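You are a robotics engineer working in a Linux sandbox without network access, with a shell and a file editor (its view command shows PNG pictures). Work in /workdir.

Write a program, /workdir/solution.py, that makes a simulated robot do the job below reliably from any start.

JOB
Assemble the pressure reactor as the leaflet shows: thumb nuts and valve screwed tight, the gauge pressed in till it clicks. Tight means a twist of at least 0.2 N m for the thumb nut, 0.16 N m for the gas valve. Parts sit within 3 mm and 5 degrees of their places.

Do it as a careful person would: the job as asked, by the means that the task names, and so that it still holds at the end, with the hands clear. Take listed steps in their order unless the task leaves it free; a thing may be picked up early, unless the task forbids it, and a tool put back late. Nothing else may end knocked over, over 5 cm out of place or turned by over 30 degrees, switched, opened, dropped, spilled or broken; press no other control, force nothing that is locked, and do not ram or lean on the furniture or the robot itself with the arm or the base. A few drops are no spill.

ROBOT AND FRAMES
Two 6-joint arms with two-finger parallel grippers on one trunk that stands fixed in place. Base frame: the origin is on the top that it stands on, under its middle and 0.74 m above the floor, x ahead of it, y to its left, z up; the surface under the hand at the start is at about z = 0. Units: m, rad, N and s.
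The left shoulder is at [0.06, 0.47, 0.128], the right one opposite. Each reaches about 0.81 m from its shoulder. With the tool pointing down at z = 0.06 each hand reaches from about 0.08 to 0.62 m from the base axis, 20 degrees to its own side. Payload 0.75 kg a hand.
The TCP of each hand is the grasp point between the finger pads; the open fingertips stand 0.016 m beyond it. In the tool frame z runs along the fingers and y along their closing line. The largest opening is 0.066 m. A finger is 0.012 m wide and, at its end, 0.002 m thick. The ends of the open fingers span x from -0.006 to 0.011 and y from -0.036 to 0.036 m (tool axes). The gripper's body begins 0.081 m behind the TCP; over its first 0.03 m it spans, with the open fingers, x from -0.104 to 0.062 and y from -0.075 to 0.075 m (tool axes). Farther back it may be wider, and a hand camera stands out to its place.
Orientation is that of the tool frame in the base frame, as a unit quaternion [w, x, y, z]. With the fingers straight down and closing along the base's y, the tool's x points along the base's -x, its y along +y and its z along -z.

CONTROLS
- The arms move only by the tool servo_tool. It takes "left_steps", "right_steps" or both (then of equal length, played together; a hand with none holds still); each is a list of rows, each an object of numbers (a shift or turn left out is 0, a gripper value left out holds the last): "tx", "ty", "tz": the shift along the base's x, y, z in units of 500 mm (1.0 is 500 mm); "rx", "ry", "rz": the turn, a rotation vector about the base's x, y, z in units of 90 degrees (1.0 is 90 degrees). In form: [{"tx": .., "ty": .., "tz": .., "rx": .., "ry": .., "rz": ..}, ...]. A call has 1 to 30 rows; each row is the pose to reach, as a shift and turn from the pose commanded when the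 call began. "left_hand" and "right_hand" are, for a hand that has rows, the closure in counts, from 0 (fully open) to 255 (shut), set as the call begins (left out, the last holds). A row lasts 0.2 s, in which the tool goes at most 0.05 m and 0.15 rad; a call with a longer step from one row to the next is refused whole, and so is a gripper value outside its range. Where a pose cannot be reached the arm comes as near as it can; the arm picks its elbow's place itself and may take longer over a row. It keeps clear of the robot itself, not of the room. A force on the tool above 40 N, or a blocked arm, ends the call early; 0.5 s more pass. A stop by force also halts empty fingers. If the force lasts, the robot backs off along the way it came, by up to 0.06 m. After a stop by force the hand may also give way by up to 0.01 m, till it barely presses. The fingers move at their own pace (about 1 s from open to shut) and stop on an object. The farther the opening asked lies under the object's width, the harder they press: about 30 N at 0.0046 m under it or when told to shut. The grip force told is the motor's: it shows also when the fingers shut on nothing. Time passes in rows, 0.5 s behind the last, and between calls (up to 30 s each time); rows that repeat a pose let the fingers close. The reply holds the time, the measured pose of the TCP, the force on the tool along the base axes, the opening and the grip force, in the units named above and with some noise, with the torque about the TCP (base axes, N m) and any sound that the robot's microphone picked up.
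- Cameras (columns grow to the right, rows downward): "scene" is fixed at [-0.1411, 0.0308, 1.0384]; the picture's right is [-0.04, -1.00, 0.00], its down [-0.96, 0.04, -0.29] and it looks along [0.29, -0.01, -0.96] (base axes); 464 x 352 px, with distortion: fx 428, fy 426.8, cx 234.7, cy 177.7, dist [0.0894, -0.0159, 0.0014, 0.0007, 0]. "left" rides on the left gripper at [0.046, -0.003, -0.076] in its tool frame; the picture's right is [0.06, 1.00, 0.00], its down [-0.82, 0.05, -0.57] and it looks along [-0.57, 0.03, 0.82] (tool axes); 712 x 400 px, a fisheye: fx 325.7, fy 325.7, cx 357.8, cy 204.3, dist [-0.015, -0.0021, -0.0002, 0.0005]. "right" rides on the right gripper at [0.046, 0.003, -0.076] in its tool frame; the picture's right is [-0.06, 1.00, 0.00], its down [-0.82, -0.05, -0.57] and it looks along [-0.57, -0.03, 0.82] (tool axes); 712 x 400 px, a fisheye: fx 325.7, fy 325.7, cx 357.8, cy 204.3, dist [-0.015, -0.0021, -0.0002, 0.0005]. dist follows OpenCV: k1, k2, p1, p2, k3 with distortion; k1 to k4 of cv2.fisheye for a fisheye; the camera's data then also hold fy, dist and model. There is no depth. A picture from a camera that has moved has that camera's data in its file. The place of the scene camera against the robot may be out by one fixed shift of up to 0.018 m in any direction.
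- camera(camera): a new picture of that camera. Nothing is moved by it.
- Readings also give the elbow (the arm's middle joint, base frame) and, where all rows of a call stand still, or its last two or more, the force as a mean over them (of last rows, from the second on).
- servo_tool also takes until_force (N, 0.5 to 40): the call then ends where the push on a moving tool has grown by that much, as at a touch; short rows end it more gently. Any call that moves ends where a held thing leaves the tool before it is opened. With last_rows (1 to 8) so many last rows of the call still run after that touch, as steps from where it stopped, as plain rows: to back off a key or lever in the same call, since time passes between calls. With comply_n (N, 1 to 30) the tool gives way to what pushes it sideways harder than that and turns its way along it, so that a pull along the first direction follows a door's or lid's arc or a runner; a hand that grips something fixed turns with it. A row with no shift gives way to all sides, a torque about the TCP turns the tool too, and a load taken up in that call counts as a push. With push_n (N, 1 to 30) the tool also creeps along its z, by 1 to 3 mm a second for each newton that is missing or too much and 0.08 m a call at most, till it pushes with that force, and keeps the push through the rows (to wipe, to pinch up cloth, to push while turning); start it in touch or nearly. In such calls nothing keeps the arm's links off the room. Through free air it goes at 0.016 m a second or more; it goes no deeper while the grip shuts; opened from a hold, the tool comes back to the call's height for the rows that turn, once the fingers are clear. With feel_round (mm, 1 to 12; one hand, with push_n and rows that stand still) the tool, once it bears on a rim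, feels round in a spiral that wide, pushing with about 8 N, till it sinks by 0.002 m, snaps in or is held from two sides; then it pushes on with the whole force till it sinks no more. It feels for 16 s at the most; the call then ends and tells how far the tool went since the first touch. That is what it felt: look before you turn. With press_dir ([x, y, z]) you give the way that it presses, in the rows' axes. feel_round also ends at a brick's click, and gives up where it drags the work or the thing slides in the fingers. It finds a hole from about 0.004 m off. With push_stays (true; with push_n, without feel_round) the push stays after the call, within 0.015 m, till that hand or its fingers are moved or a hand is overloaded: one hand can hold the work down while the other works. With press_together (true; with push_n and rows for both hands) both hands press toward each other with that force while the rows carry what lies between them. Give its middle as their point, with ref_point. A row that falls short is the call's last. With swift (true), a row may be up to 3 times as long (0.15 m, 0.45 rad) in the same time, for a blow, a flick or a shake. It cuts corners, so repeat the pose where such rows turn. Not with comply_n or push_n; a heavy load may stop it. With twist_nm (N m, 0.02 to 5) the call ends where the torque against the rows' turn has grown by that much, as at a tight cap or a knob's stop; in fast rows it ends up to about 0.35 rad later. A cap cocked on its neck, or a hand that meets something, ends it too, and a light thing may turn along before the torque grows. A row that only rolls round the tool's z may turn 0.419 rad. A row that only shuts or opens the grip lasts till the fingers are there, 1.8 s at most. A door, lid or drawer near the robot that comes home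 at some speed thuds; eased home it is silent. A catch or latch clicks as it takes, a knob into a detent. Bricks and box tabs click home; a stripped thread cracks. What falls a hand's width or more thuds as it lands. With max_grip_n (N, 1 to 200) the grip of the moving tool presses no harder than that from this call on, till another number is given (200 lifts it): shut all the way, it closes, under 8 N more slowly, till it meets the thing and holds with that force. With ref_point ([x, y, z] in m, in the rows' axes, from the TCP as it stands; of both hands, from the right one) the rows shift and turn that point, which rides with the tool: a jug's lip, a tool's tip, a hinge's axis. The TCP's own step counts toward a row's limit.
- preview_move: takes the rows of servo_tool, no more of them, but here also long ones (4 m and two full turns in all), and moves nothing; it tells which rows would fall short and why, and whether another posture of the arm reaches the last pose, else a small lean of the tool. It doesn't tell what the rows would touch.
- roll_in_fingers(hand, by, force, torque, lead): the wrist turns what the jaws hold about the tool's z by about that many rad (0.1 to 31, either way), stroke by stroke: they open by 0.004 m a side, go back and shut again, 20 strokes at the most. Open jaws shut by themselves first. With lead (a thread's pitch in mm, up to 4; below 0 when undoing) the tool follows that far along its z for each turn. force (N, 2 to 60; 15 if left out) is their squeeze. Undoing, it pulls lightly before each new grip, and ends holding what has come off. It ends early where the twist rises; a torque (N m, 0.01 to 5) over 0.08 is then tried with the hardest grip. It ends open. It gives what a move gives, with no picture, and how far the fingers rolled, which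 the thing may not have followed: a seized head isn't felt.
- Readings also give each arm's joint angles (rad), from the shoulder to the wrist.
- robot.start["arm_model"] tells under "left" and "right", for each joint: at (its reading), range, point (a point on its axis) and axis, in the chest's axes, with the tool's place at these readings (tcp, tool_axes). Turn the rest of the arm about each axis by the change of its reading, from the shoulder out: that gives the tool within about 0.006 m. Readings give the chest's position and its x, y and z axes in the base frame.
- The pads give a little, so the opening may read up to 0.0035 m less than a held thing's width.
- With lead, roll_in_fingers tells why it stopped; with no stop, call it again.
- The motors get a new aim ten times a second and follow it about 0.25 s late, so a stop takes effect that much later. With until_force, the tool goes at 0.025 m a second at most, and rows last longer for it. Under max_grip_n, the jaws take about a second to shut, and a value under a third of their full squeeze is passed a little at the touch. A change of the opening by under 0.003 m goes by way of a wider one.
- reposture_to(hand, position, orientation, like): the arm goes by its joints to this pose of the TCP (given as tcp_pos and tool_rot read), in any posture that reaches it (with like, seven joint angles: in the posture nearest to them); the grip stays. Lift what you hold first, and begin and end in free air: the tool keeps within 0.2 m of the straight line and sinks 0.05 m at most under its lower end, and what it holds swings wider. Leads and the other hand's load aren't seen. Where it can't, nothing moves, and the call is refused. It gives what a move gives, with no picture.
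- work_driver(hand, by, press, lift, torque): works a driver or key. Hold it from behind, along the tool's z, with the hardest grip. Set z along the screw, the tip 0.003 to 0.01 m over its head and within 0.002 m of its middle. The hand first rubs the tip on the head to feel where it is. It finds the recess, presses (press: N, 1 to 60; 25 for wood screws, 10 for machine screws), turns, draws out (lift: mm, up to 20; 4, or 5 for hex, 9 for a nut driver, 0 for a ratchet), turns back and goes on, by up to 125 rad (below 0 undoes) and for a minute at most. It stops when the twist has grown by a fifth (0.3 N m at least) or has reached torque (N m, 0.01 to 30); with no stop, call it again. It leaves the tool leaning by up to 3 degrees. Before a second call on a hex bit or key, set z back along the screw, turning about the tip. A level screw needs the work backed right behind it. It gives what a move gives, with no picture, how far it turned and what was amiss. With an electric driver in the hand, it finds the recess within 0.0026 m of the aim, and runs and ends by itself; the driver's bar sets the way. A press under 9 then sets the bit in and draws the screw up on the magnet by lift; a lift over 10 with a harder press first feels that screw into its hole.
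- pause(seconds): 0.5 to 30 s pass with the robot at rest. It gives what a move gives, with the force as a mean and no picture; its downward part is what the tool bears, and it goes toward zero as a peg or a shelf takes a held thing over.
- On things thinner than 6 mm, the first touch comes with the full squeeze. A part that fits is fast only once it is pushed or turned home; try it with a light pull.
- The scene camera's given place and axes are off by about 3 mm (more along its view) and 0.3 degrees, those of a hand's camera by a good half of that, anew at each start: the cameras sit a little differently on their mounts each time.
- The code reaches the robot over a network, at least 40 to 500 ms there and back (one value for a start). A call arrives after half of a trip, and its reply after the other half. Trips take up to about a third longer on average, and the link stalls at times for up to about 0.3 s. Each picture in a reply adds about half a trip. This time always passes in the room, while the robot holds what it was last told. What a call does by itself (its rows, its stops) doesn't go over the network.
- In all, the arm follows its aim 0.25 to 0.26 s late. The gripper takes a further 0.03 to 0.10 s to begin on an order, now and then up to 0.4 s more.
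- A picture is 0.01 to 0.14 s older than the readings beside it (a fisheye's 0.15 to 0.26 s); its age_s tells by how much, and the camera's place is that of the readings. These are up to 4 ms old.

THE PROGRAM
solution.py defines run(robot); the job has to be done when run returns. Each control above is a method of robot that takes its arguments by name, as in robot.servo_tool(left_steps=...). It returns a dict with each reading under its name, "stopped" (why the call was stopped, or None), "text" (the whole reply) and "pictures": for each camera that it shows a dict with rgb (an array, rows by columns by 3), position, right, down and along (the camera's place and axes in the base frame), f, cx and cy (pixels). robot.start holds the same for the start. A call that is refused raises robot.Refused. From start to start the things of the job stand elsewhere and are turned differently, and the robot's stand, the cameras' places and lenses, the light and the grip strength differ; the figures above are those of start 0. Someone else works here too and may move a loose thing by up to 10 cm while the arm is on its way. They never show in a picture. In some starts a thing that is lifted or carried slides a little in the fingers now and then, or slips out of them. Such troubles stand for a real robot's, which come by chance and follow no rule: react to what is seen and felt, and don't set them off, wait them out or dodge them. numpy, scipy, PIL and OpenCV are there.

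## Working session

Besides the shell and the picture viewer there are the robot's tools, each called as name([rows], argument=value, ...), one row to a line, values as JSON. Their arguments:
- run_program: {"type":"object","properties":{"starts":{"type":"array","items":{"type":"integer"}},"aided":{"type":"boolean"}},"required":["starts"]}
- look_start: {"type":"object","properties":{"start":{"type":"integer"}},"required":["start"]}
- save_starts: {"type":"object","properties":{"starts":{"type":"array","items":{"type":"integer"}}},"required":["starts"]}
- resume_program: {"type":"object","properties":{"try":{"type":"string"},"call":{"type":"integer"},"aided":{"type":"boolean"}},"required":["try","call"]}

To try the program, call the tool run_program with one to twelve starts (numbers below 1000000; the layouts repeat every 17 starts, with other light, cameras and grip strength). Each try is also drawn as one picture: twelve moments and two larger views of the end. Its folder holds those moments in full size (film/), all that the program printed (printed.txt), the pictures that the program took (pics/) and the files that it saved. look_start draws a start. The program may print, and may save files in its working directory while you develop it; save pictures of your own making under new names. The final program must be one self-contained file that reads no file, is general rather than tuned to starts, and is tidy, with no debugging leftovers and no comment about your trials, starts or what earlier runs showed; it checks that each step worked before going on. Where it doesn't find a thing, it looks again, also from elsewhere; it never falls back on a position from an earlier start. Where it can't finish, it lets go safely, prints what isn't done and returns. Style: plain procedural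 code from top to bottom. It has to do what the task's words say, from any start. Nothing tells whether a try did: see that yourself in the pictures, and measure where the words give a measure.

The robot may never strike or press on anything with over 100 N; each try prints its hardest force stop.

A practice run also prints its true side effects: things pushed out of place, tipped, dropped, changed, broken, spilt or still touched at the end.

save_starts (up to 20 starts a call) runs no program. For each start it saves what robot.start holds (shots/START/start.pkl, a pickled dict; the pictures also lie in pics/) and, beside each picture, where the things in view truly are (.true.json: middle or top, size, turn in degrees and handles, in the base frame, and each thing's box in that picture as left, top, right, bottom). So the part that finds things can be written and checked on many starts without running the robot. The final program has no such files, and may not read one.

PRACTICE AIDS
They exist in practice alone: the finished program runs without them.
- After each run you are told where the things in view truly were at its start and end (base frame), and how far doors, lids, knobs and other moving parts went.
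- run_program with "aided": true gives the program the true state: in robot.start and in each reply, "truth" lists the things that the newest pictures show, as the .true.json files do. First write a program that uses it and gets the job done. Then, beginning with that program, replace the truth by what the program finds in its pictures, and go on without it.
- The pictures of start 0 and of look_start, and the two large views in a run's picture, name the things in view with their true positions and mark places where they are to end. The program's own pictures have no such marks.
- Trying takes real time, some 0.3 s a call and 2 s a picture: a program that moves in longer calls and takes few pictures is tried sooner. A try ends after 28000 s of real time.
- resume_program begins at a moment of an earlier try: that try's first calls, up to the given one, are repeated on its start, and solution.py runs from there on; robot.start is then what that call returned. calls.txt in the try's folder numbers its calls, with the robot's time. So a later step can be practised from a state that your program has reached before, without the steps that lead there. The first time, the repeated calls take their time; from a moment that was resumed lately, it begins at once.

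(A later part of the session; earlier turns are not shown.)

View /workdir/tmp/sc1.png

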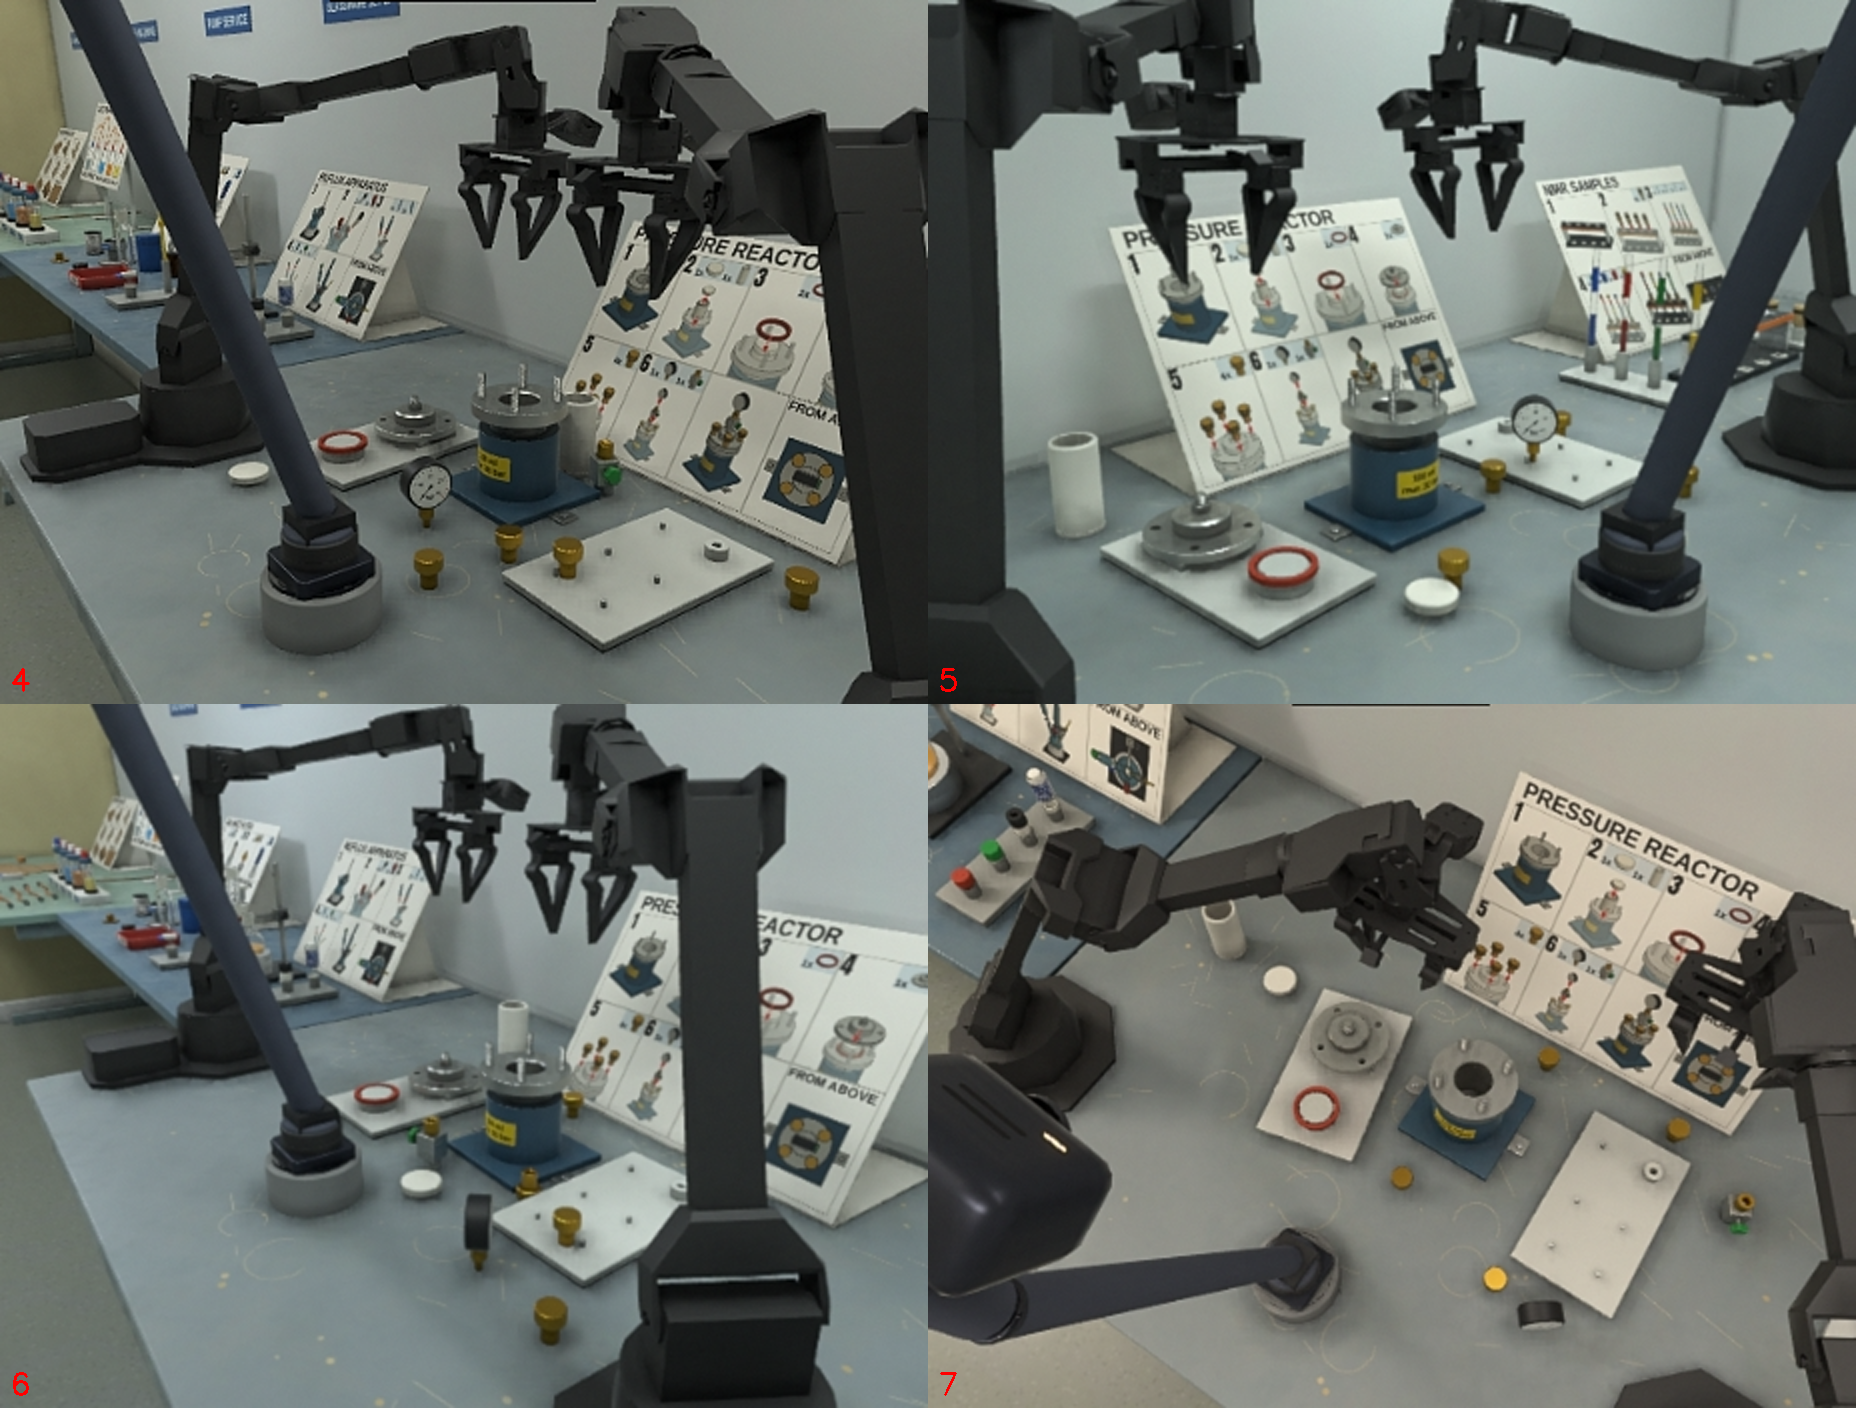

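View /workdir/tmp/sc2.png

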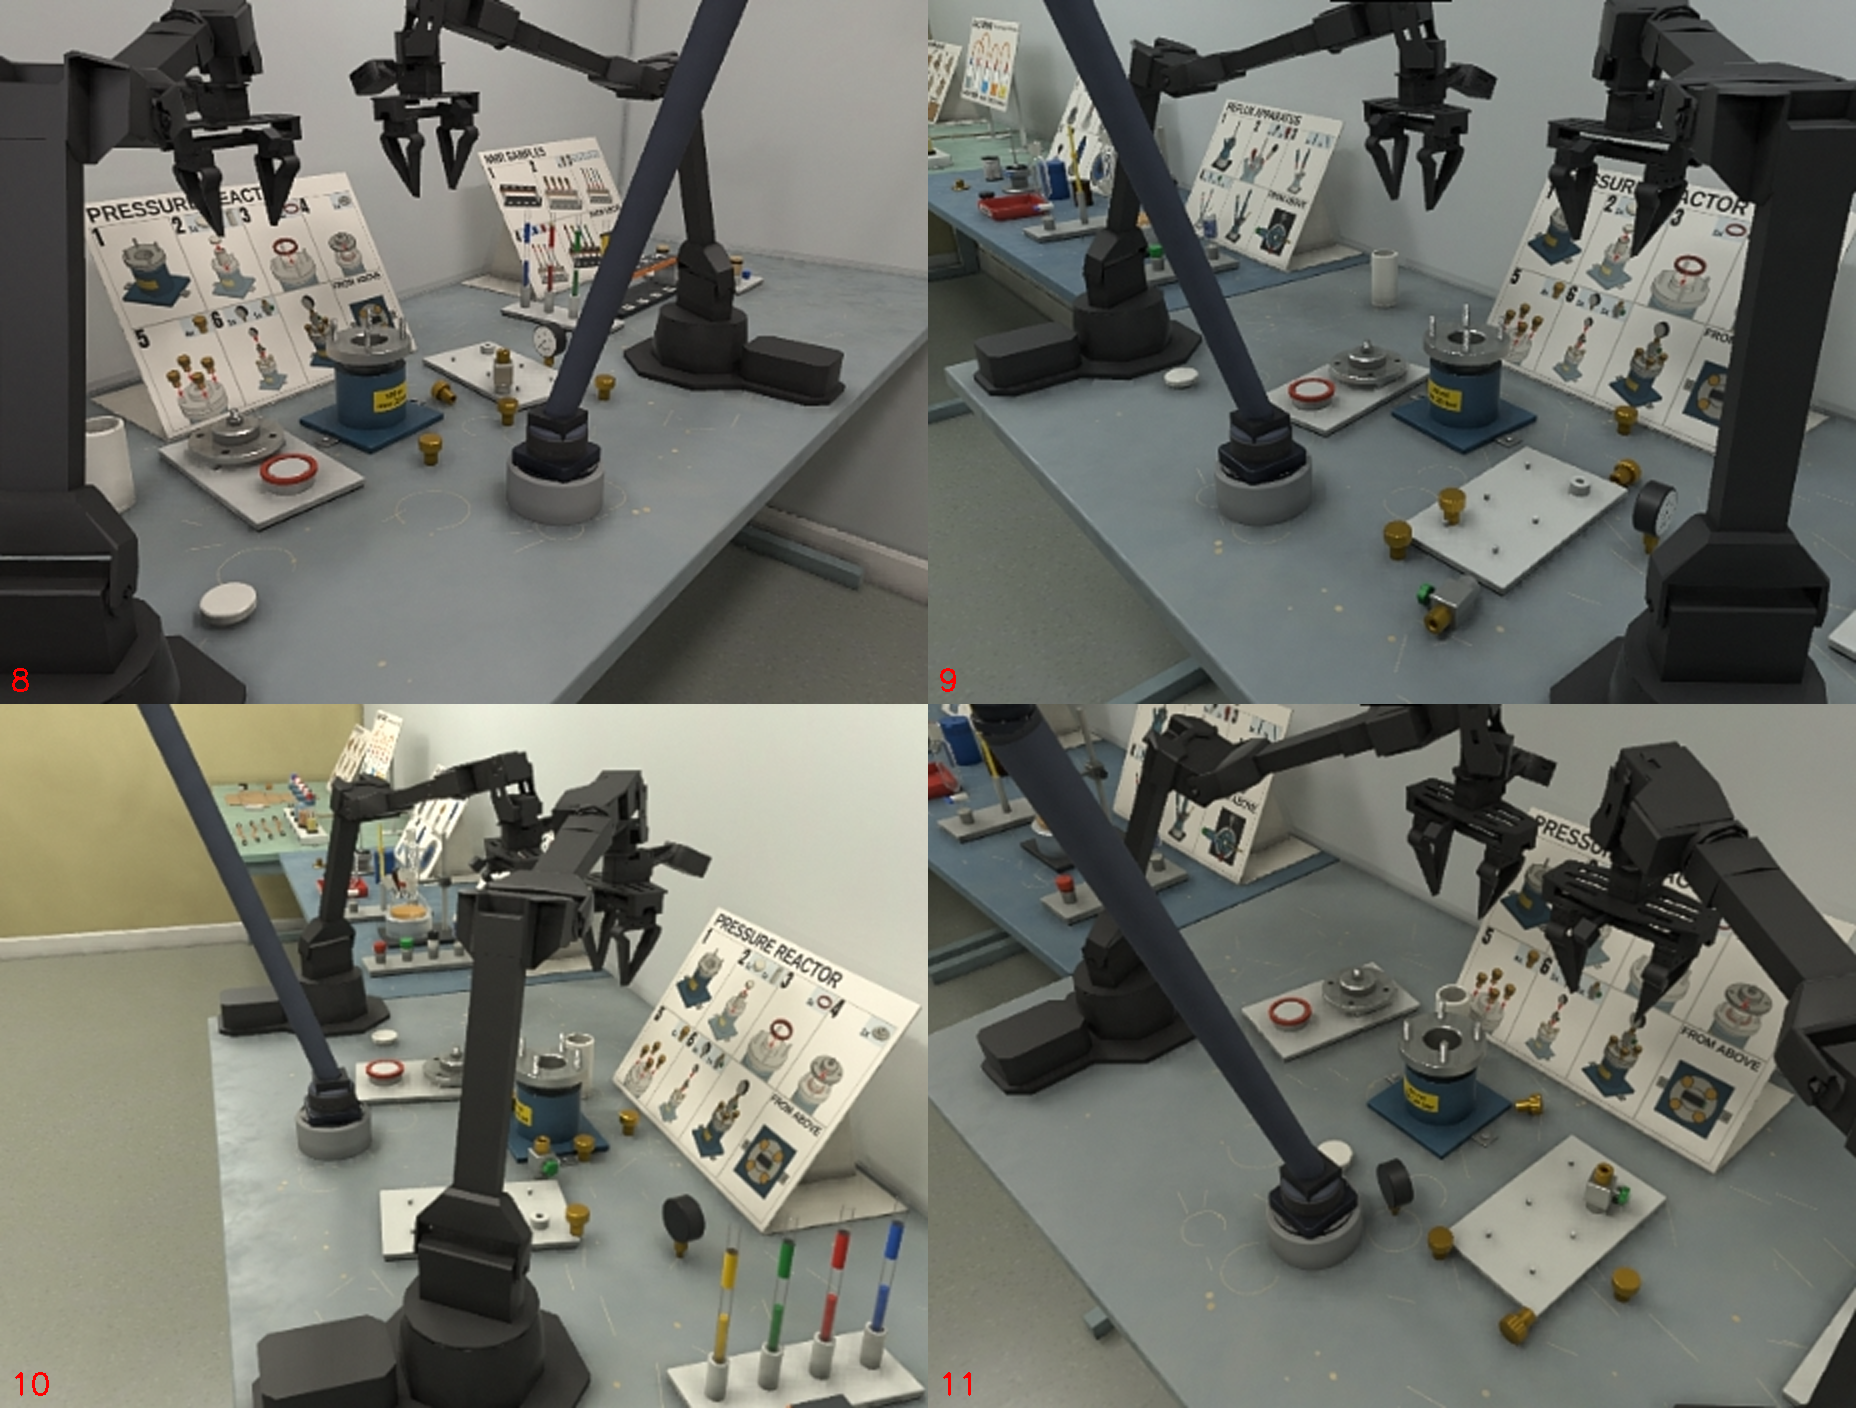

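View /workdir/tmp/sc3.png

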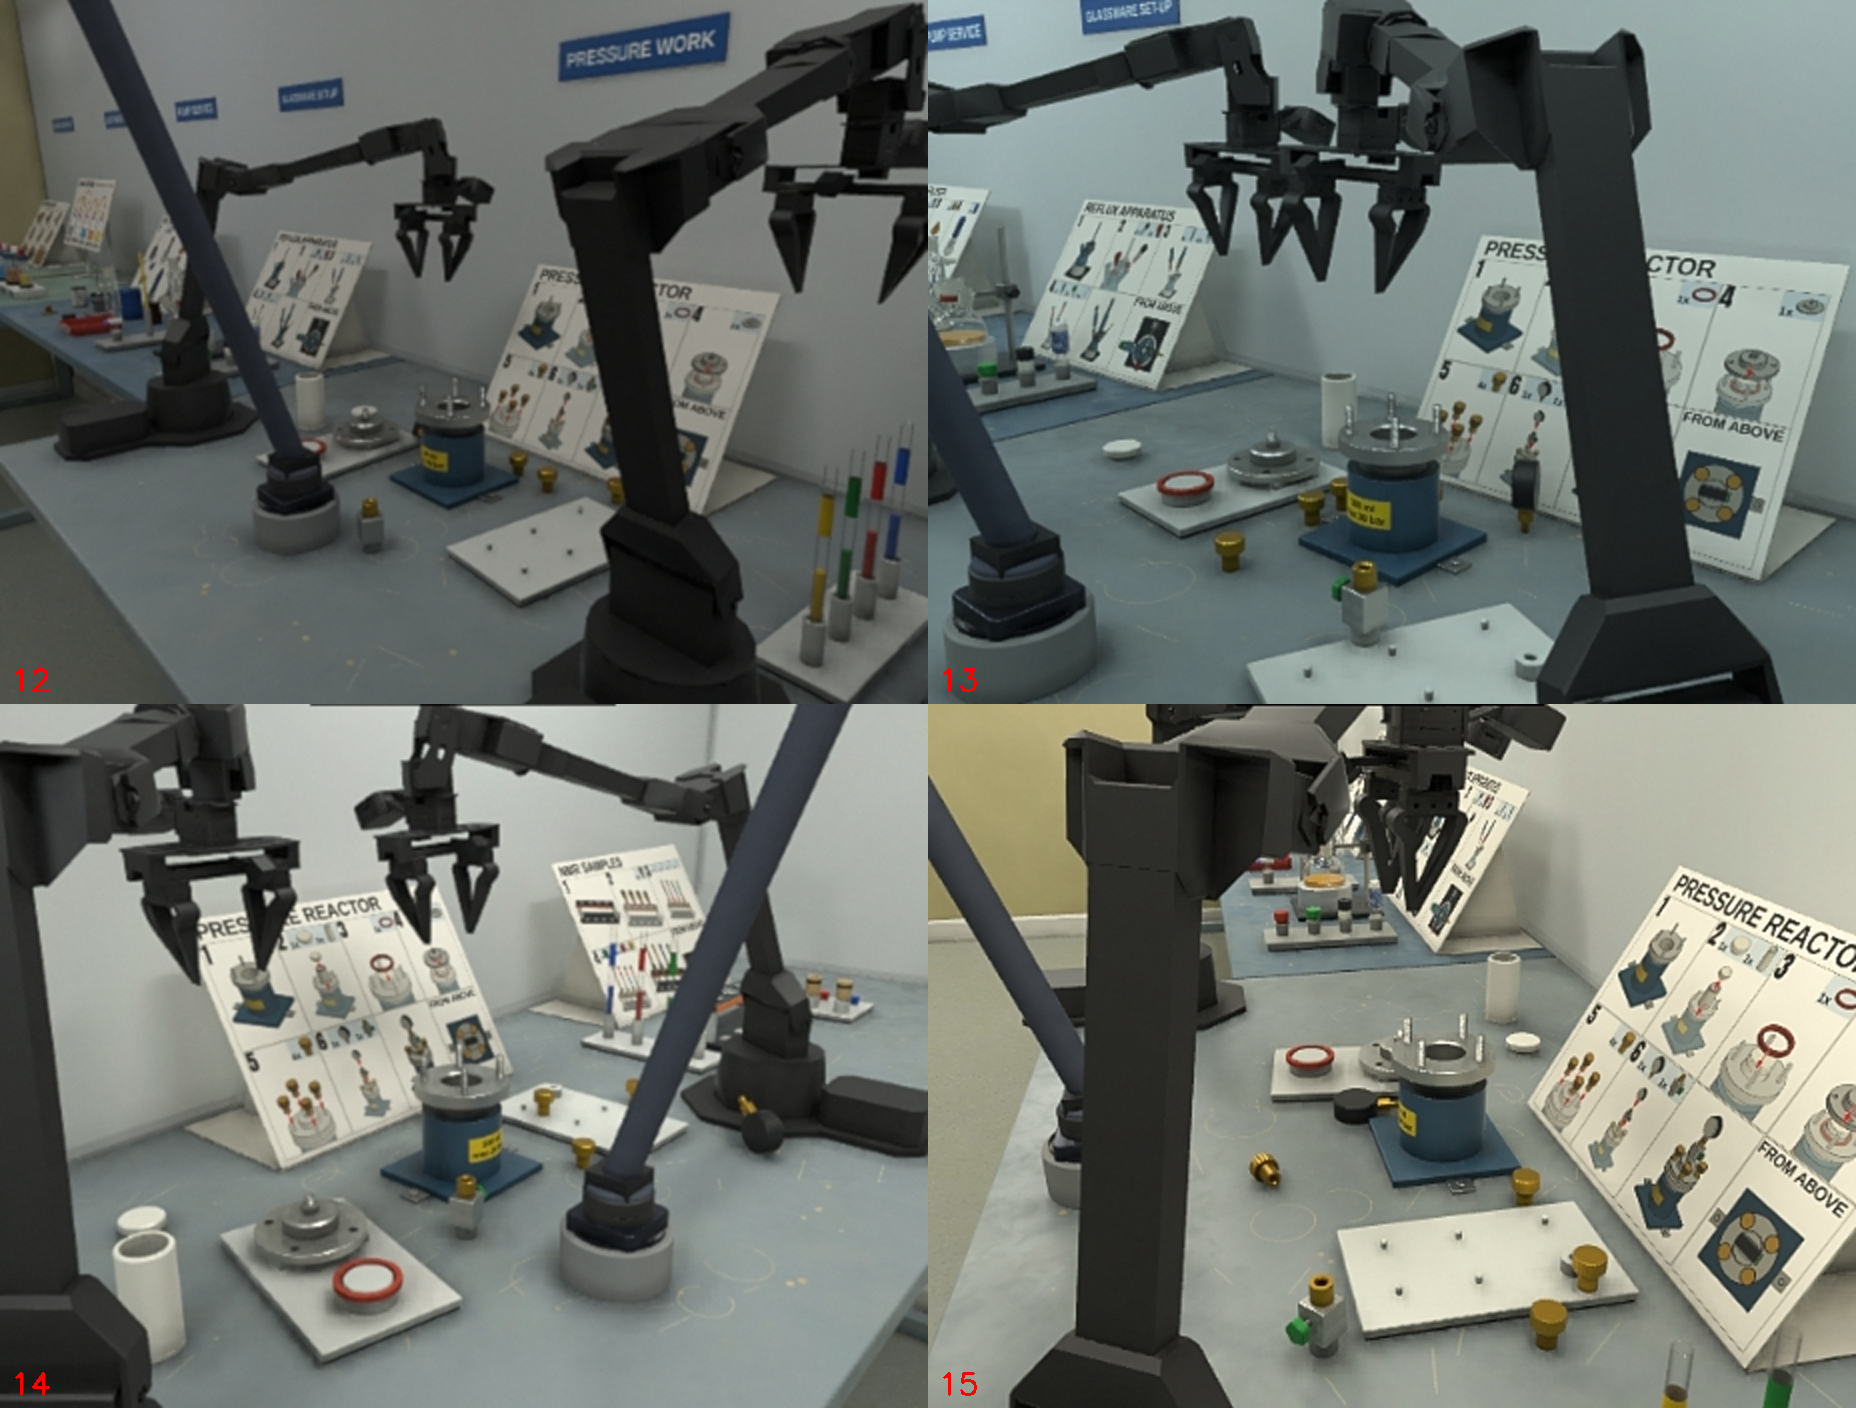

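```bash
cd /workdir; cat > solution.py <<'EOF'
import numpy as np, time, os, sys
from scipy.spatial.transform import Rotation as Rot

def q2R(q): return Rot.from_quat([q[1],q[2],q[3],q[0]]).as_matrix()
DOWN=np.diag([-1.,1.,-1.])
def Rz(a): return Rot.from_rotvec([0,0,np.radians(a)]).as_matrix()
def Ry(a): return Rot.from_rotvec([0,np.radians(a),0]).as_matrix()
cmd={}
def move(robot,h,p,R,**kw):
    p=np.array(p,float)
    p0,R0=cmd[h]
    d=p-p0; w=Rot.from_matrix(R@R0.T).as_rotvec()
    n=int(max(1,np.ceil(np.linalg.norm(d)/0.035),np.ceil(np.linalg.norm(w)/0.14)))
    rows=[dict(zip(['tx','ty','tz','rx','ry','rz'],map(float,np.r_[d*k/n/0.5,w*k/n/(np.pi/2)]))) for k in range(1,n+1)]
    t=time.time()
    r=robot.servo_tool(**{h+'_steps':rows},**kw)
    cmd[h]=(p,R)
    print('move',h,p,'->',r[h+'_tcp_pos'],np.degrees(Rot.from_matrix(q2R(r[h+'_tool_rot'])@R.T).as_rotvec()).round(2),r['stopped'],list(r['pictures']),r[h+'_contact_force'],r['time'],round(time.time()-t,2))
    return r
def run(robot):
    print(os.getcwd(),os.listdir('.'),sys.version, os.cpu_count())
    s=robot.start
    print(dir(robot))
    for h in ['left','right']:
        cmd[h]=(np.array(s[h+'_tcp_pos']),q2R(s[h+'_tool_rot']))
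    r=move(robot,'left',[0.25,0.3,0.25],Rz(180-90)@DOWN)
    print(r['text']); print(r.keys())
    t=time.time(); r=robot.camera(camera='left'); print(r['text'],r.keys(),time.time()-t); print(r.get('truth'))
    for y in [-0.1,-0.2,-0.3]:
        move(robot,'right',[0.36,y,0.2],Ry(-75)@DOWN)
        robot.camera(camera='right')
    move(robot,'right',[0.3,-0.2,0.3],DOWN)
    r=robot.preview_move(right_steps=[dict(tx=0.9),dict(rz=2.0)]); print(r)
    move(robot,'right',[0.22,-0.06,0.2],DOWN); robot.camera(camera='right')
    move(robot,'right',[0.22,-0.06,0.17],DOWN); robot.camera(camera='right')
    move(robot,'right',[0.13,-0.15,0.2],DOWN)
    move(robot,'right',[0.13,-0.15,0.09],DOWN); robot.camera(camera='right')
    move(robot,'right',[0.13,-0.15,0.2],DOWN)
    move(robot,'left',[0.25,0.164,0.12],DOWN); robot.camera(camera='left')
    move(robot,'left',[0.142,0.156,0.09],DOWN); robot.camera(camera='left')
    r=robot.pause(seconds=1); print(r['text'])
EOF
```

```text
(no output)
```

run_program(starts=[0], aided=true)

```text
start 0: the program ran to its end; ended at 25 s after 23 calls; force stops 0; side effects: none; picture: runs/002_start0/film.png
truly, at the start (base frame, m): white liner middle [0.181, 0.331, 0.046], turned 105.0 degrees; liner lid middle [0.477, 0.231, 0.008], turned 62.0 degrees; red gasket middle [0.142, 0.156, 0.029], turned -86.0 degrees; reactor head middle [0.252, 0.164, 0.041], turned -86.0 degrees; thumb nut middle [0.086, -0.203, 0.016], turned -143.0 degrees; thumb nut middle [0.208, -0.339, 0.016], turned -116.0 degrees; thumb nut middle [0.147, 0.04, 0.016], turned 89.0 degrees; thumb nut middle [0.268, 0.029, 0.016], turned 34.0 degrees; gas valve middle [0.119, -0.143, 0.03], turned 107.0 degrees; pressure gauge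 middle [0.177, -0.368, 0.019], turned -23.0 degrees; leaflet middle [0.475, -0.202, 0.133], turned -88.0 degrees; parts board middle [0.207, 0.16, 0.016], turned -86.0 degrees; parts board middle [0.215, -0.26, 0.012], turned -90.0 degrees
truly, at the end (base frame, m): white liner middle [0.181, 0.331, 0.046], turned 105.0 degrees; liner lid middle [0.477, 0.231, 0.008], turned 62.0 degrees; red gasket middle [0.142, 0.156, 0.029], turned -86.0 degrees; reactor head middle [0.252, 0.164, 0.041], turned -86.0 degrees; thumb nut middle [0.086, -0.203, 0.016], turned -143.0 degrees; thumb nut middle [0.208, -0.339, 0.016], turned -116.0 degrees; thumb nut middle [0.147, 0.04, 0.016], turned 89.0 degrees; thumb nut middle [0.268, 0.029, 0.016], turned 34.0 degrees; gas valve middle [0.119, -0.143, 0.03], turned 107.0 degrees; pressure gauge middle [0.177, -0.368, 0.019], turned -23.0 degrees; parts board middle [0.207, 0.16, 0.016], turned -86.0 degrees; parts board middle [0.215, -0.26, 0.012], turned -90.0 degrees; leaflet middle [0.475, -0.202, 0.133], turned -88.0 degrees; yellow sample tube middle [0.207, -0.565, 0.101], turned -90.0 degrees; green sample tube middle [0.259, -0.565, 0.101], turned -90.0 degrees
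_top_z': [0.0, 0.031]}, {'name': 'gas valve', 'centre': [0.119, -0.143, 0.03], 'size': [0.042, 0.026, 0.06], 'yaw': 107.0, 'tilt': 0, 'foot_top_z': [0.0, 0.06]}, {'name': 'pressure gauge', 'centre': [0.177, -0.368, 0.019], 'size': [0.05, 0.022, 0.075], 'yaw': -23.0, 'tilt': 65, 'foot_top_z': [-0.018, 0.056]}, {'name': 'parts board', 'centre': [0.207, 0.16, 0.016], 'size': [0.13, 0.22, 0.031], 'yaw': -86.0, 'tilt': 0, 'foot_top_z': [0.0, 0.031]}, {'name': 'leaflet', 'centre': [0.475, -0.202, 0.133], 'size': [0.42, 0.193, 0.265], 'yaw': -88.0, 'tilt': 0, 'foot_top_z': [0.0, 0.265]}, {'name': 'parts board', 'centre': [0.215, -0.26, 0.012], 'size': [0.13, 0.22, 0.024], 'yaw': -90.0, 'tilt': 0, 'foot_top_z': [0.0, 0.025]}, {'name': 'blue sample tube', 'centre': [0.363, -0.565, 0.101], 'size': [0.01, 0.01, 0.178], 'yaw': -90.0, 'tilt': 0, 'foot_top_z': [0.012, 0.19]}], 'pictures': {}}
move right [ 0.22 -0.06  0.2 ] -> [0.2192, -0.0651, 0.2034] [ 0.   -0.11 -0.11] None [] [-0.8, -4.0, -1.2] 13.2 1.71
move right [ 0.22 -0.06  0.17] -> [0.2197, -0.0616, 0.1781] [ 0.8  -0.34 -0.11] None [] [0.2, 0.2, 1.7] 14.1 0.85
move right [ 0.13 -0.15  0.2 ] -> [0.1296, -0.1497, 0.1998] [-0.23 -0.34 -0.11] None [] [1.8, 2.7, 1.6] 15.7 1.36
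move right [ 0.13 -0.15  0.09] -> [0.1272, -0.1524, 0.0987] [ 0.92 -0.57  0.  ] None [] [0.2, 0.1, 1.0] 17.1 1.34
move right [ 0.13 -0.15  0.2 ] -> [0.129, -0.1515, 0.1946] [-1.03 -0.34  0.  ] None [] [0.4, 0.2, -1.7] 18.6 1.11
move left [0.25  0.164 0.12 ] -> [0.2477, 0.1722, 0.1218] [ 0.11 -0.23  0.34] None [] [-1.8, 2.7, -0.2] 21.6 1.84
move left [0.142 0.156 0.09 ] -> [0.1428, 0.1605, 0.0876] [ 0.8  -0.11  0.11] None [] [1.2, -3.4, 0.6] 23.1 1.38
time: 24.9
left_tcp_pos: [0.1418, 0.1608, 0.0871]
left_tool_rot: [0.001, -0.001, 1.0, 0.007]
left_contact_force: [1.5, -3.7, 0.1]
left_mean force: [1.36, -3.4, 0.2]
left_wrist_torque: [0.06, 0.12, -0.02]
left_opening: 0.066
left_grip_force: 0.0
left_joint angles: [1.316, -0.005, 0.0, 2.068, -0.005, 1.093, 1.318]
left_elbow: [0.0741, 0.4155, 0.4288]
right_tcp_pos: [0.1292, -0.1507, 0.1977]
right_tool_rot: [0.002, 0.0, 1.0, -0.006]
right_contact_force: [-0.5, 1.3, -1.0]
right_mean force: [0.2, 0.72, -1.4]
right_wrist_torque: [0.09, -0.01, -0.02]
right_opening: 0.0661
right_grip_force: 0.1
right_joint angles: [1.361, -0.094, 0.0, 1.782, -0.007, 1.464, 1.363]
right_elbow: [0.0697, -0.4421, 0.4323]
chest position: [-0.0003, 0.0001, 0.128]
chest axes: [[1.0, 0.0, 0.0], [0.0, 1.0, 0.0], [0.0, 0.0, 1.0]]
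```

```bash
cd /workdir; ls -R runs/002_start0; cut -c1-700 runs/002_start0/printed.txt | head -70; cat runs/002_start0/calls.txt | cut -c1-200 | head -8
```

```text
runs/002_start0:
calls.txt
film
film.png
pics
printed.txt
solution.py

runs/002_start0/film:
00_0s.png
01_0s.png
02_6s.png
03_6s.png
04_11s.png
05_11s.png
06_17s.png
07_17s.png
08_23s.png
09_23s.png
10_25s.png
11_25s.png

runs/002_start0/pics:
000_left.json
000_left.png
000_right.json
000_right.png
000_scene.json
000_scene.png
002_left.json
002_left.png
005_right.json
005_right.png
007_right.json
007_right.png
009_right.json
009_right.png
014_right.json
014_right.png
016_right.json
016_right.png
020_right.json
020_right.png
023_left.json
023_left.png
026_left.json
026_left.png
/workdir/runs/002_start0 ['.link', 'solution.py', 'printed.txt', 'pics'] 3.13.15 (main, Aug  5 2026, 12:25:43) [GCC 15.3.0] 2
['Refused', '__class__', '__delattr__', '__dict__', '__dir__', '__doc__', '__eq__', '__firstlineno__', '__format__', '__ge__', '__getattr__', '__getattribute__', '__getstate__', '__gt__', '__hash__', '__init__', '__init_subclass__', '__le__', '__lt__', '__module__', '__ne__', '__new__', '__reduce__', '__reduce_ex__', '__repr__', '__setattr__', '__sizeof__', '__static_attributes__', '__str__', '__subclasshook__', '__weakref__', '_answer', '_n', 'start']
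move left [0.25 0.3  0.25] -> [0.2489, 0.2988, 0.2523] [ 1.3   0.16 -0.65] None [] [1.7, -1.8, 1.5] 3.0 2.84
time: 3.0
left_tcp_pos: [0.2489, 0.2988, 0.2523]
left_tool_rot: [0.007, -0.703, 0.711, 0.009]
left_contact_force: [1.7, -1.8, 1.5]
left_wrist_torque: [0.06, 0.09, -0.03]
left_opening: 0.066
left_grip_force: 0.1
left_joint angles: [0.749, -0.332, 0.0, 1.833, -0.016, 1.656, 2.307]
left_elbow: [0.0321, 0.4975, 0.4294]
right_tcp_pos: [0.2783, -0.0833, 0.2747]
right_tool_rot: [-0.002, -0.001, 1.0, -0.006]
right_contact_force: [-1.4, -2.0, -1.9]
right_wrist_torque: [0.05, -0.05, 0.03]
right_opening: 0.0661
right_grip_force: 0.2
right_joint angles: [1.058, 0.351, 0.0, 0.934, -0.002, 1.871, 1.056]
right_elbow: [0.139, -0.3319, 0.3897]
left joints allow a turn about the tool's z of: [5.236, -0.698]
chest position: [-0.0003, 0.0001, 0.128]
chest axes: [[1.0, 0.0, 0.0], [0.0, 1.0, 0.0], [0.0, 0.0, 1.0]]
dict_keys(['stopped', 'text', 'time', 'left_tcp_pos', 'left_tool_rot', 'left_contact_force', 'left_wrist_torque', 'left_opening', 'left_grip_force', 'left_joint angles', 'left_elbow', 'right_tcp_pos', 'right_tool_rot', 'right_contact_force', 'right_wrist_torque', 'right_opening', 'right_grip_force', 'right_joint angles', 'right_elbow', "left joints allow a turn about the tool's z of", 'chest position', 'chest axes', 'truth', 'pictures'])
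taken dict_keys(['stopped', 'text', 'taken', 'truth', 'pictures']) 4.247568607330322
[{'name': 'white liner', 'centre': [0.181, 0.331, 0.046], 'size': [0.044, 0.044, 0.091], 'yaw': 105.0, 'tilt': 0, 'foot_top_z': [0.0, 0.091]}, {'name': 'liner lid', 'centre': [0.477, 0.231, 0.008], 'size': [0.044, 0.044, 0.015], 'yaw': 62.0, 'tilt': 0, 'foot_top_z': [0.0, 0.015]}, {'name': 'red gasket', 'centre': [0.142, 0.156, 0.029], 'size': [0.058, 0.057, 0.006], 'yaw': -86.0, 'tilt': 0, 'foot_top_z': [0.026, 0.032]}, {'name': 'reactor head', 'centre': [0.252, 0.164, 0.041], 'size': [0.104, 0.104, 0.042], 'yaw': -86.0, 'tilt': 0, 'foot_top_z': [0.02, 0.062]}, {'name': 'thumb nut', 'centre': [0.086, -0.203, 0.016], 'size': [0.026, 0.026, 0.031], 'yaw': -143.0, 'tilt': 0, 'foot_top_z': [0.0
move right [ 0.36 -0.1   0.2 ] -> [0.3581, -0.1016, 0.2062] [0.36 0.27 0.85] None [] [-0.1, 0.7, 0.9] 5.8 2.73
move right [ 0.36 -0.2   0.2 ] -> [0.3577, -0.1988, 0.1979] [-0.97  0.37  0.7 ] None [] [0.6, 3.0, -0.5] 7.2 1.24
move right [ 0.36 -0.3   0.2 ] -> [0.359, -0.2994, 0.2001] [-0.38  0.37  0.87] None [] [1.8, 1.6, -1.6] 8.5 1.32
move right [ 0.3 -0.2  0.3] -> [0.2987, -0.2024, 0.3051] [ 0.46 -0.8   0.23] None [] [-1.6, -2.6, -1.8] 11.3 2.12
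{'stopped': None, 'text': 'right hand would fall short: row 1, 2 (row 1: joint 5 at its end (1 is at the shoulder); short by 0.297 m and 0.0 rad; another posture of the arm reaches the last pose)', 'right hand would fall short': 'row 1, 2 (row 1: joint 5 at its end (1 is at the shoulder); short by 0.297 m and 0.0 rad; another posture of the arm reaches the last pose)', 'truth': [{'name': 'white liner', 'centre': [0.181, 0.331, 0.046], 'size': [0.044, 0.044, 0.091], 'yaw': 105.0, 'tilt': 0, 'foot_top_z': [0.0, 0.091]}, {'name': 'liner lid', 'centre': [0.477, 0.231, 0.008], 'size': [0.044, 0.044, 0.015], 'yaw': 62.0, 'tilt': 0, 'foot_top_z': [0.0, 0.015]}, {'name': 'red gasket', 'centre': [0.1
move right [ 0.22 -0.06  0.2 ] -> [0.2192, -0.0651, 0.2034] [ 0.   -0.11 -0.11] None [] [-0.8, -4.0, -1.2] 13.2 1.71
move right [ 0.22 -0.06  0.17] -> [0.2197, -0.0616, 0.1781] [ 0.8  -0.34 -0.11] None [] [0.2, 0.2, 1.7] 14.1 0.85
move right [ 0.13 -0.15  0.2 ] -> [0.1296, -0.1497, 0.1998] [-0.23 -0.34 -0.11] None [] [1.8, 2.7, 1.6] 15.7 1.36
move right [ 0.13 -0.15  0.09] -> [0.1272, -0.1524, 0.0987] [ 0.92 -0.57  0.  ] None [] [0.2, 0.1, 1.0] 17.1 1.34
move right [ 0.13 -0.15  0.2 ] -> [0.129, -0.1515, 0.1946] [-1.03 -0.34  0.  ] None [] [0.4, 0.2, -1.7] 18.6 1.11
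move left [0.25  0.164 0.12 ] -> [0.2477, 0.1722, 0.1218] [ 0.11 -0.23  0.34] None [] [-1.8, 2.7, -0.2] 21.6 1.84
move left [0.142 0.156 0.09 ] -> [0.1428, 0.1605, 0.0876] [ 0.8  -0.11  0.11] None [] [1.2, -3.4, 0.6] 23.1 1.38
time: 24.9
left_tcp_pos: [0.1418, 0.1608, 0.0871]
left_tool_rot: [0.001, -0.001, 1.0, 0.007]
left_contact_force: [1.5, -3.7, 0.1]
left_mean force: [1.36, -3.4, 0.2]
left_wrist_torque: [0.06, 0.12, -0.02]
left_opening: 0.066
left_grip_force: 0.0
left_joint angles: [1.316, -0.005, 0.0, 2.068, -0.005, 1.093, 1.318]
left_elbow: [0.0741, 0.4155, 0.4288]
right_tcp_pos: [0.1292, -0.1507, 0.1977]
right_tool_rot: [0.002, 0.0, 1.0, -0.006]
right_contact_force: [-0.5, 1.3, -1.0]
right_mean force: [0.2, 0.72, -1.4]
right_wrist_torque: [0.09, -0.01, -0.02]
right_opening: 0.0661
right_grip_force: 0.1
right_joint angles: [1.361, -0.094, 0.0, 1.782, -0.007, 1.464, 1.363]
right_elbow: [0.0697, -0.4421, 0.4323]
chest position: [-0.0003, 0.0001, 0.128]
chest axes: [[1.0, 0.0, 0.0], [0.0, 1.0, 0.0], [0.0, 0.0, 1.0]]
1 3.0 s servo_tool
2 3.1 s camera
3 5.8 s servo_tool
4 5.9 s camera
5 7.2 s servo_tool
6 7.3 s camera
7 8.5 s servo_tool
8 8.6 s camera
```

```bash
cd /workdir; cat > mont.py <<'EOF'
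import sys,cv2,numpy as np
def mont(files,out,cols=2,scale=1.0,rot=False,crop=None):
    ims=[]
    for f in files:
        im=cv2.imread(f) if isinstance(f,str) else f
        if crop: im=im[crop[1]:crop[3],crop[0]:crop[2]]
        if rot: im=im[::-1,::-1]
        im=cv2.resize(im,None,fx=scale,fy=scale,interpolation=cv2.INTER_CUBIC if scale>1 else cv2.INTER_AREA)
        if isinstance(f,str): cv2.putText(im,f.split('/')[-1][:-4],(4,14),0,0.45,(0,0,255),1)
        ims.append(im)
    h=max(i.shape[0] for i in ims); w=max(i.shape[1] for i in ims)
    ims=[cv2.copyMakeBorder(i,0,h-i.shape[0],0,w-i.shape[1],0) for i in ims]
    while len(ims)%cols: ims.append(ims[0]*0)
    cv2.imwrite(out,np.vstack([np.hstack(ims[i:i+cols]) for i in range(0,len(ims),cols)]))
if __name__=='__main__':
    import argparse
    a=argparse.ArgumentParser(); a.add_argument('f',nargs='+'); a.add_argument('-c',type=int,default=2); a.add_argument('-s',type=float,default=1); a.add_argument('-r',action='store_true'); a.add_argument('-o',default='/workdir/tmp/m.png'); a.add_argument('-k',type=int,nargs=4)
    a=a.parse_args(); mont(a.f,a.o,a.c,a.s,a.r,a.k)
EOF
P=runs/002_start0/pics; python3 mont.py $P/005_right.png $P/007_right.png $P/009_right.png $P/014_right.png $P/016_right.png $P/020_right.png $P/023_left.png $P/026_left.png -r
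```

```text
(no output)
```

View /workdir/tmp/m.png

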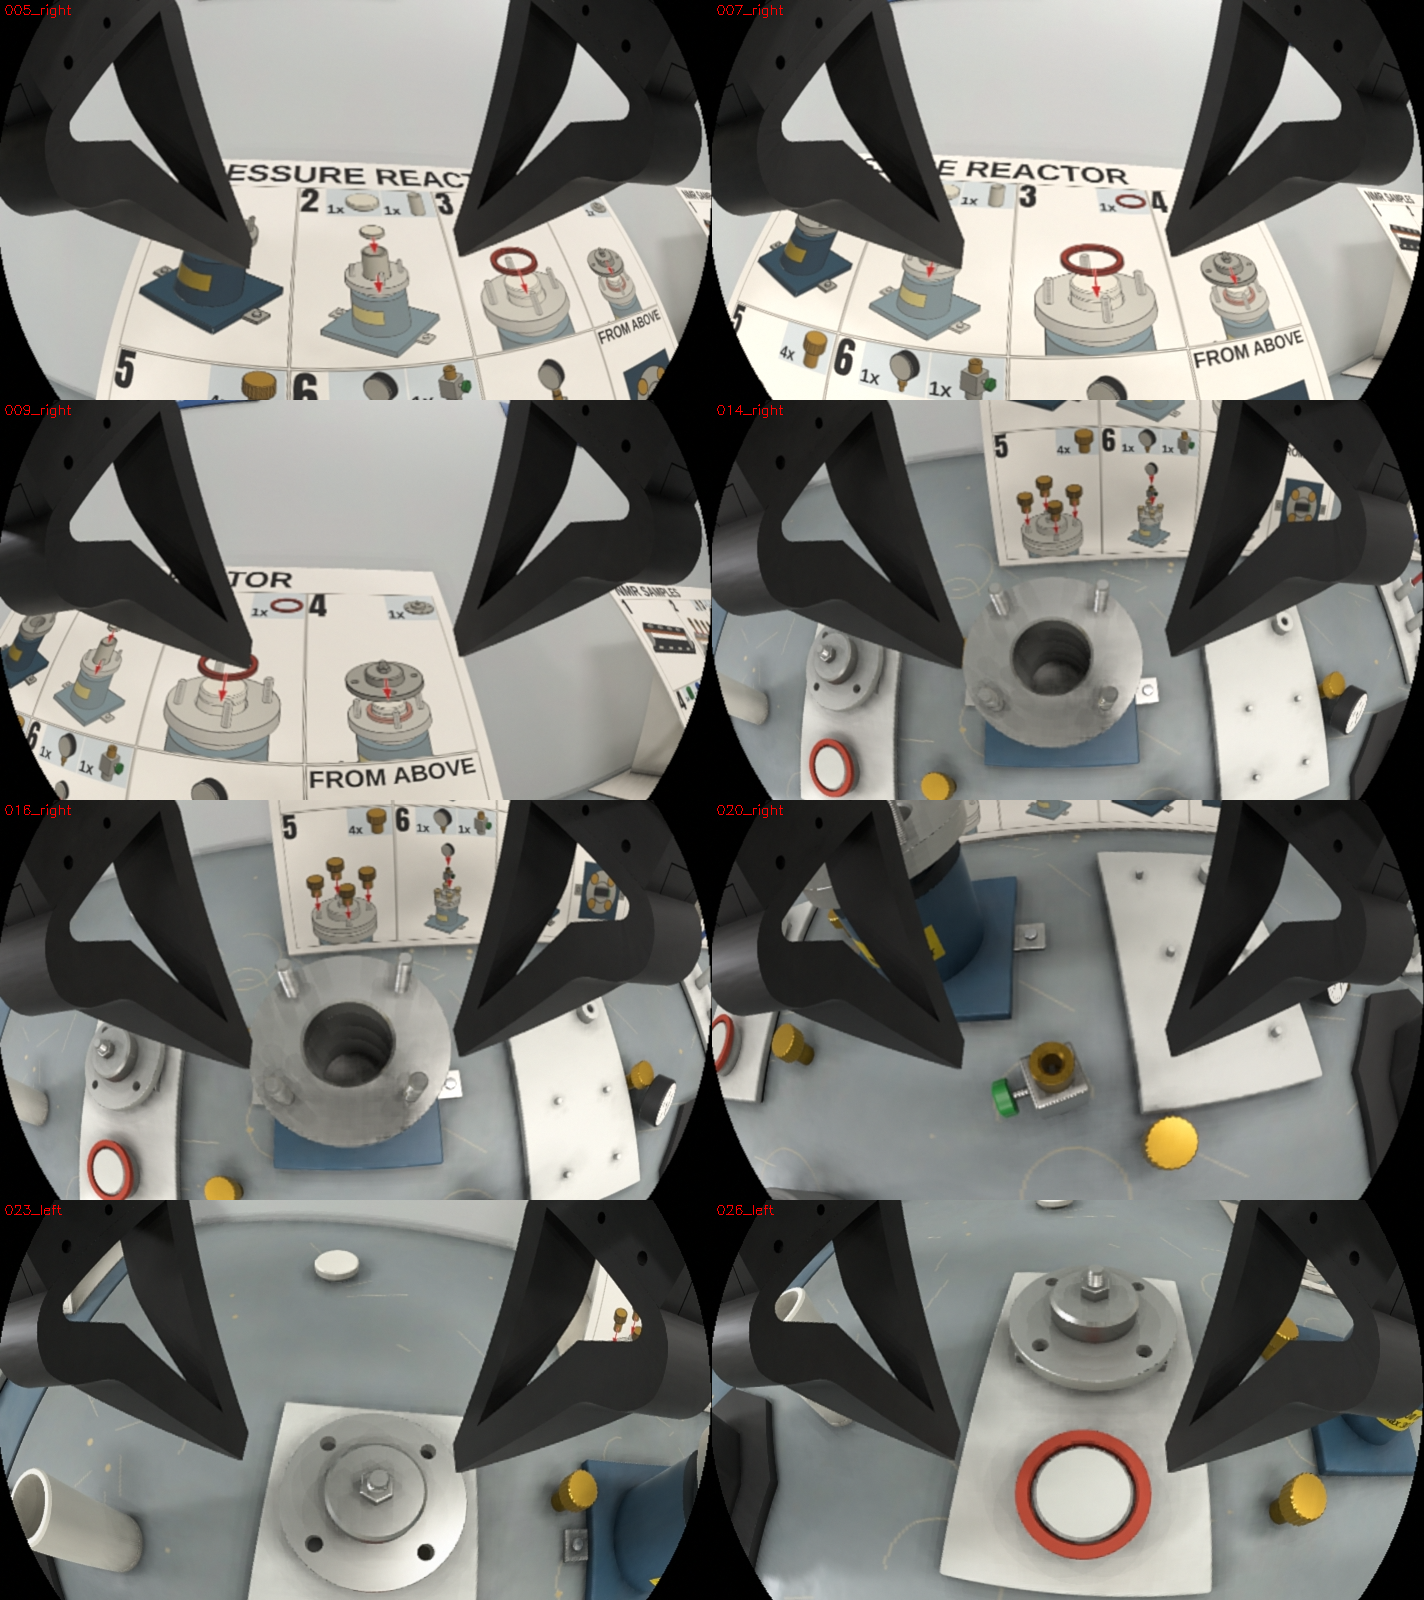

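```bash
cd /workdir
cat > boxfit.py <<'EOF'
import json,pickle,numpy as np,sys
from scipy.spatial.transform import Rotation as Rot
from scipy.optimize import least_squares
def q2R(q): return Rot.from_quat([q[1],q[2],q[3],q[0]]).as_matrix()
def proj(p,R,t,X):
    Y=(X-t)@R; r=np.hypot(Y[:,0],Y[:,1]); th=np.arctan2(r,Y[:,2]); k=p['dist']
    d=th*(1+k[0]*th**2+k[1]*th**4+k[2]*th**6+k[3]*th**8)/r
    return np.c_[p['f']*d*Y[:,0]+p['cx'],p['fy']*d*Y[:,1]+p['cy']]
S=np.array([[a,b,c] for a in(-.5,.5) for b in(-.5,.5) for c in (-.5,.5)])
for i in range(17):
    s=pickle.load(open(f'shots/{i}/start.pkl','rb'))
    for h in ['left','right']:
        p=s['pictures'][h]; R0=np.c_[p['right'],p['down'],p['along']]; t0=p['position']
        T=[t for t in json.load(open(f'shots/{i}/pics/000_{h}.true.json'))['things'] if t['tilt']==0 and t['name']!='leaflet']
        def res(x):
            R=Rot.from_rotvec(x[:3]).as_matrix()@R0; out=[]
            for t in T:
                X=Rot.from_euler('z',t['yaw'],degrees=True).apply(S*t['size'])+t['centre']
                u=proj(p,R,t0+x[3:],X); out+=list(np.r_[u.min(0),u.max(0)]-t['box'])
            return np.array(out)
        if len(T)<2: continue
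        r=least_squares(res,np.zeros(6),loss='soft_l1')
        Rt=q2R(s[h+'_tool_rot']); tcp=np.array(s[h+'_tcp_pos'])
        dt=t0+r.x[3:]+Rot.from_rotvec(r.x[:3]).apply(tcp-t0)-tcp
        print(i,h,len(T),'rms0 %.1f rms %.2f'%(np.std(res(np.zeros(6))),np.median(abs(r.fun))),np.degrees(r.x[:3]).round(1),(dt*1000).round(0),'cam in tool',(Rt.T@(t0-tcp)).round(4),p['f'],p['cx'],p['cy'],p['dist'])
EOF
python3 boxfit.py; cat shots/0/pics/000_right.true.json | cut -c1-600
```

```text
0 left 11 rms0 18.0 rms 7.03 [-2.  -0.7  3. ] [-18.   5.   1.] cam in tool [ 0.0463 -0.0029 -0.0761] 325.7 357.8 204.3 [-0.015  -0.0021 -0.0002  0.0005]
0 right 11 rms0 24.0 rms 3.76 [1.8 0.9 5. ] [-28.   1.   2.] cam in tool [ 0.0463  0.0029 -0.0762] 325.7 357.8 204.3 [-0.015  -0.0021 -0.0002  0.0005]
{"time_s": 0.0, "things": [{"name": "white liner", "centre": [0.181, 0.331, 0.046], "size": [0.044, 0.044, 0.091], "yaw": 105.0, "tilt": 0, "foot_top_z": [0.0, 0.091], "box": [620, 16, 699, 94]}, {"name": "liner lid", "centre": [0.477, 0.231, 0.008], "size": [0.044, 0.044, 0.015], "yaw": 62.0, "tilt": 0, "foot_top_z": [0.0, 0.015], "box": [543, 227, 561, 245]}, {"name": "red gasket", "centre": [0.142, 0.156, 0.029], "size": [0.058, 0.057, 0.006], "yaw": -86.0, "tilt": 0, "foot_top_z": [0.026, 0.032], "box": [537, -43, 599, 25]}, {"name": "reactor head", "centre": [0.252, 0.164, 0.041], "size":Traceback (most recent call last):
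  File "/workdir/boxfit.py", line 22, in <module>
    r=least_squares(res,np.zeros(6),loss='soft_l1')
    return func(*args, **kwargs)
    vector_fun = VectorFunction(
        fun_wrapped,
    ...<6 lines>...
        workers=workers
    )
    self._update_fun()
    ~~~~~~~~~~~~~~~~^^
    self.f = self.fun_wrapped(xp_copy(self.x))
             ~~~~~~~~~~~~~~~~^^^^^^^^^^^^^^^^^
    return np.atleast_1d(self.fun(x))
                         ~~~~~~~~^^^
    return self.f(x, *self.args, **self.kwargs)
           ~~~~~~^^^^^^^^^^^^^^^^^^^^^^^^^^^^^^
  File "/workdir/boxfit.py", line 19, in res
    u=proj(p,R,t0+x[3:],X); out+=list(np.r_[u.min(0),u.max(0)]-t['box'])
                                                               ~^^^^^^^
KeyError: 'box'
```

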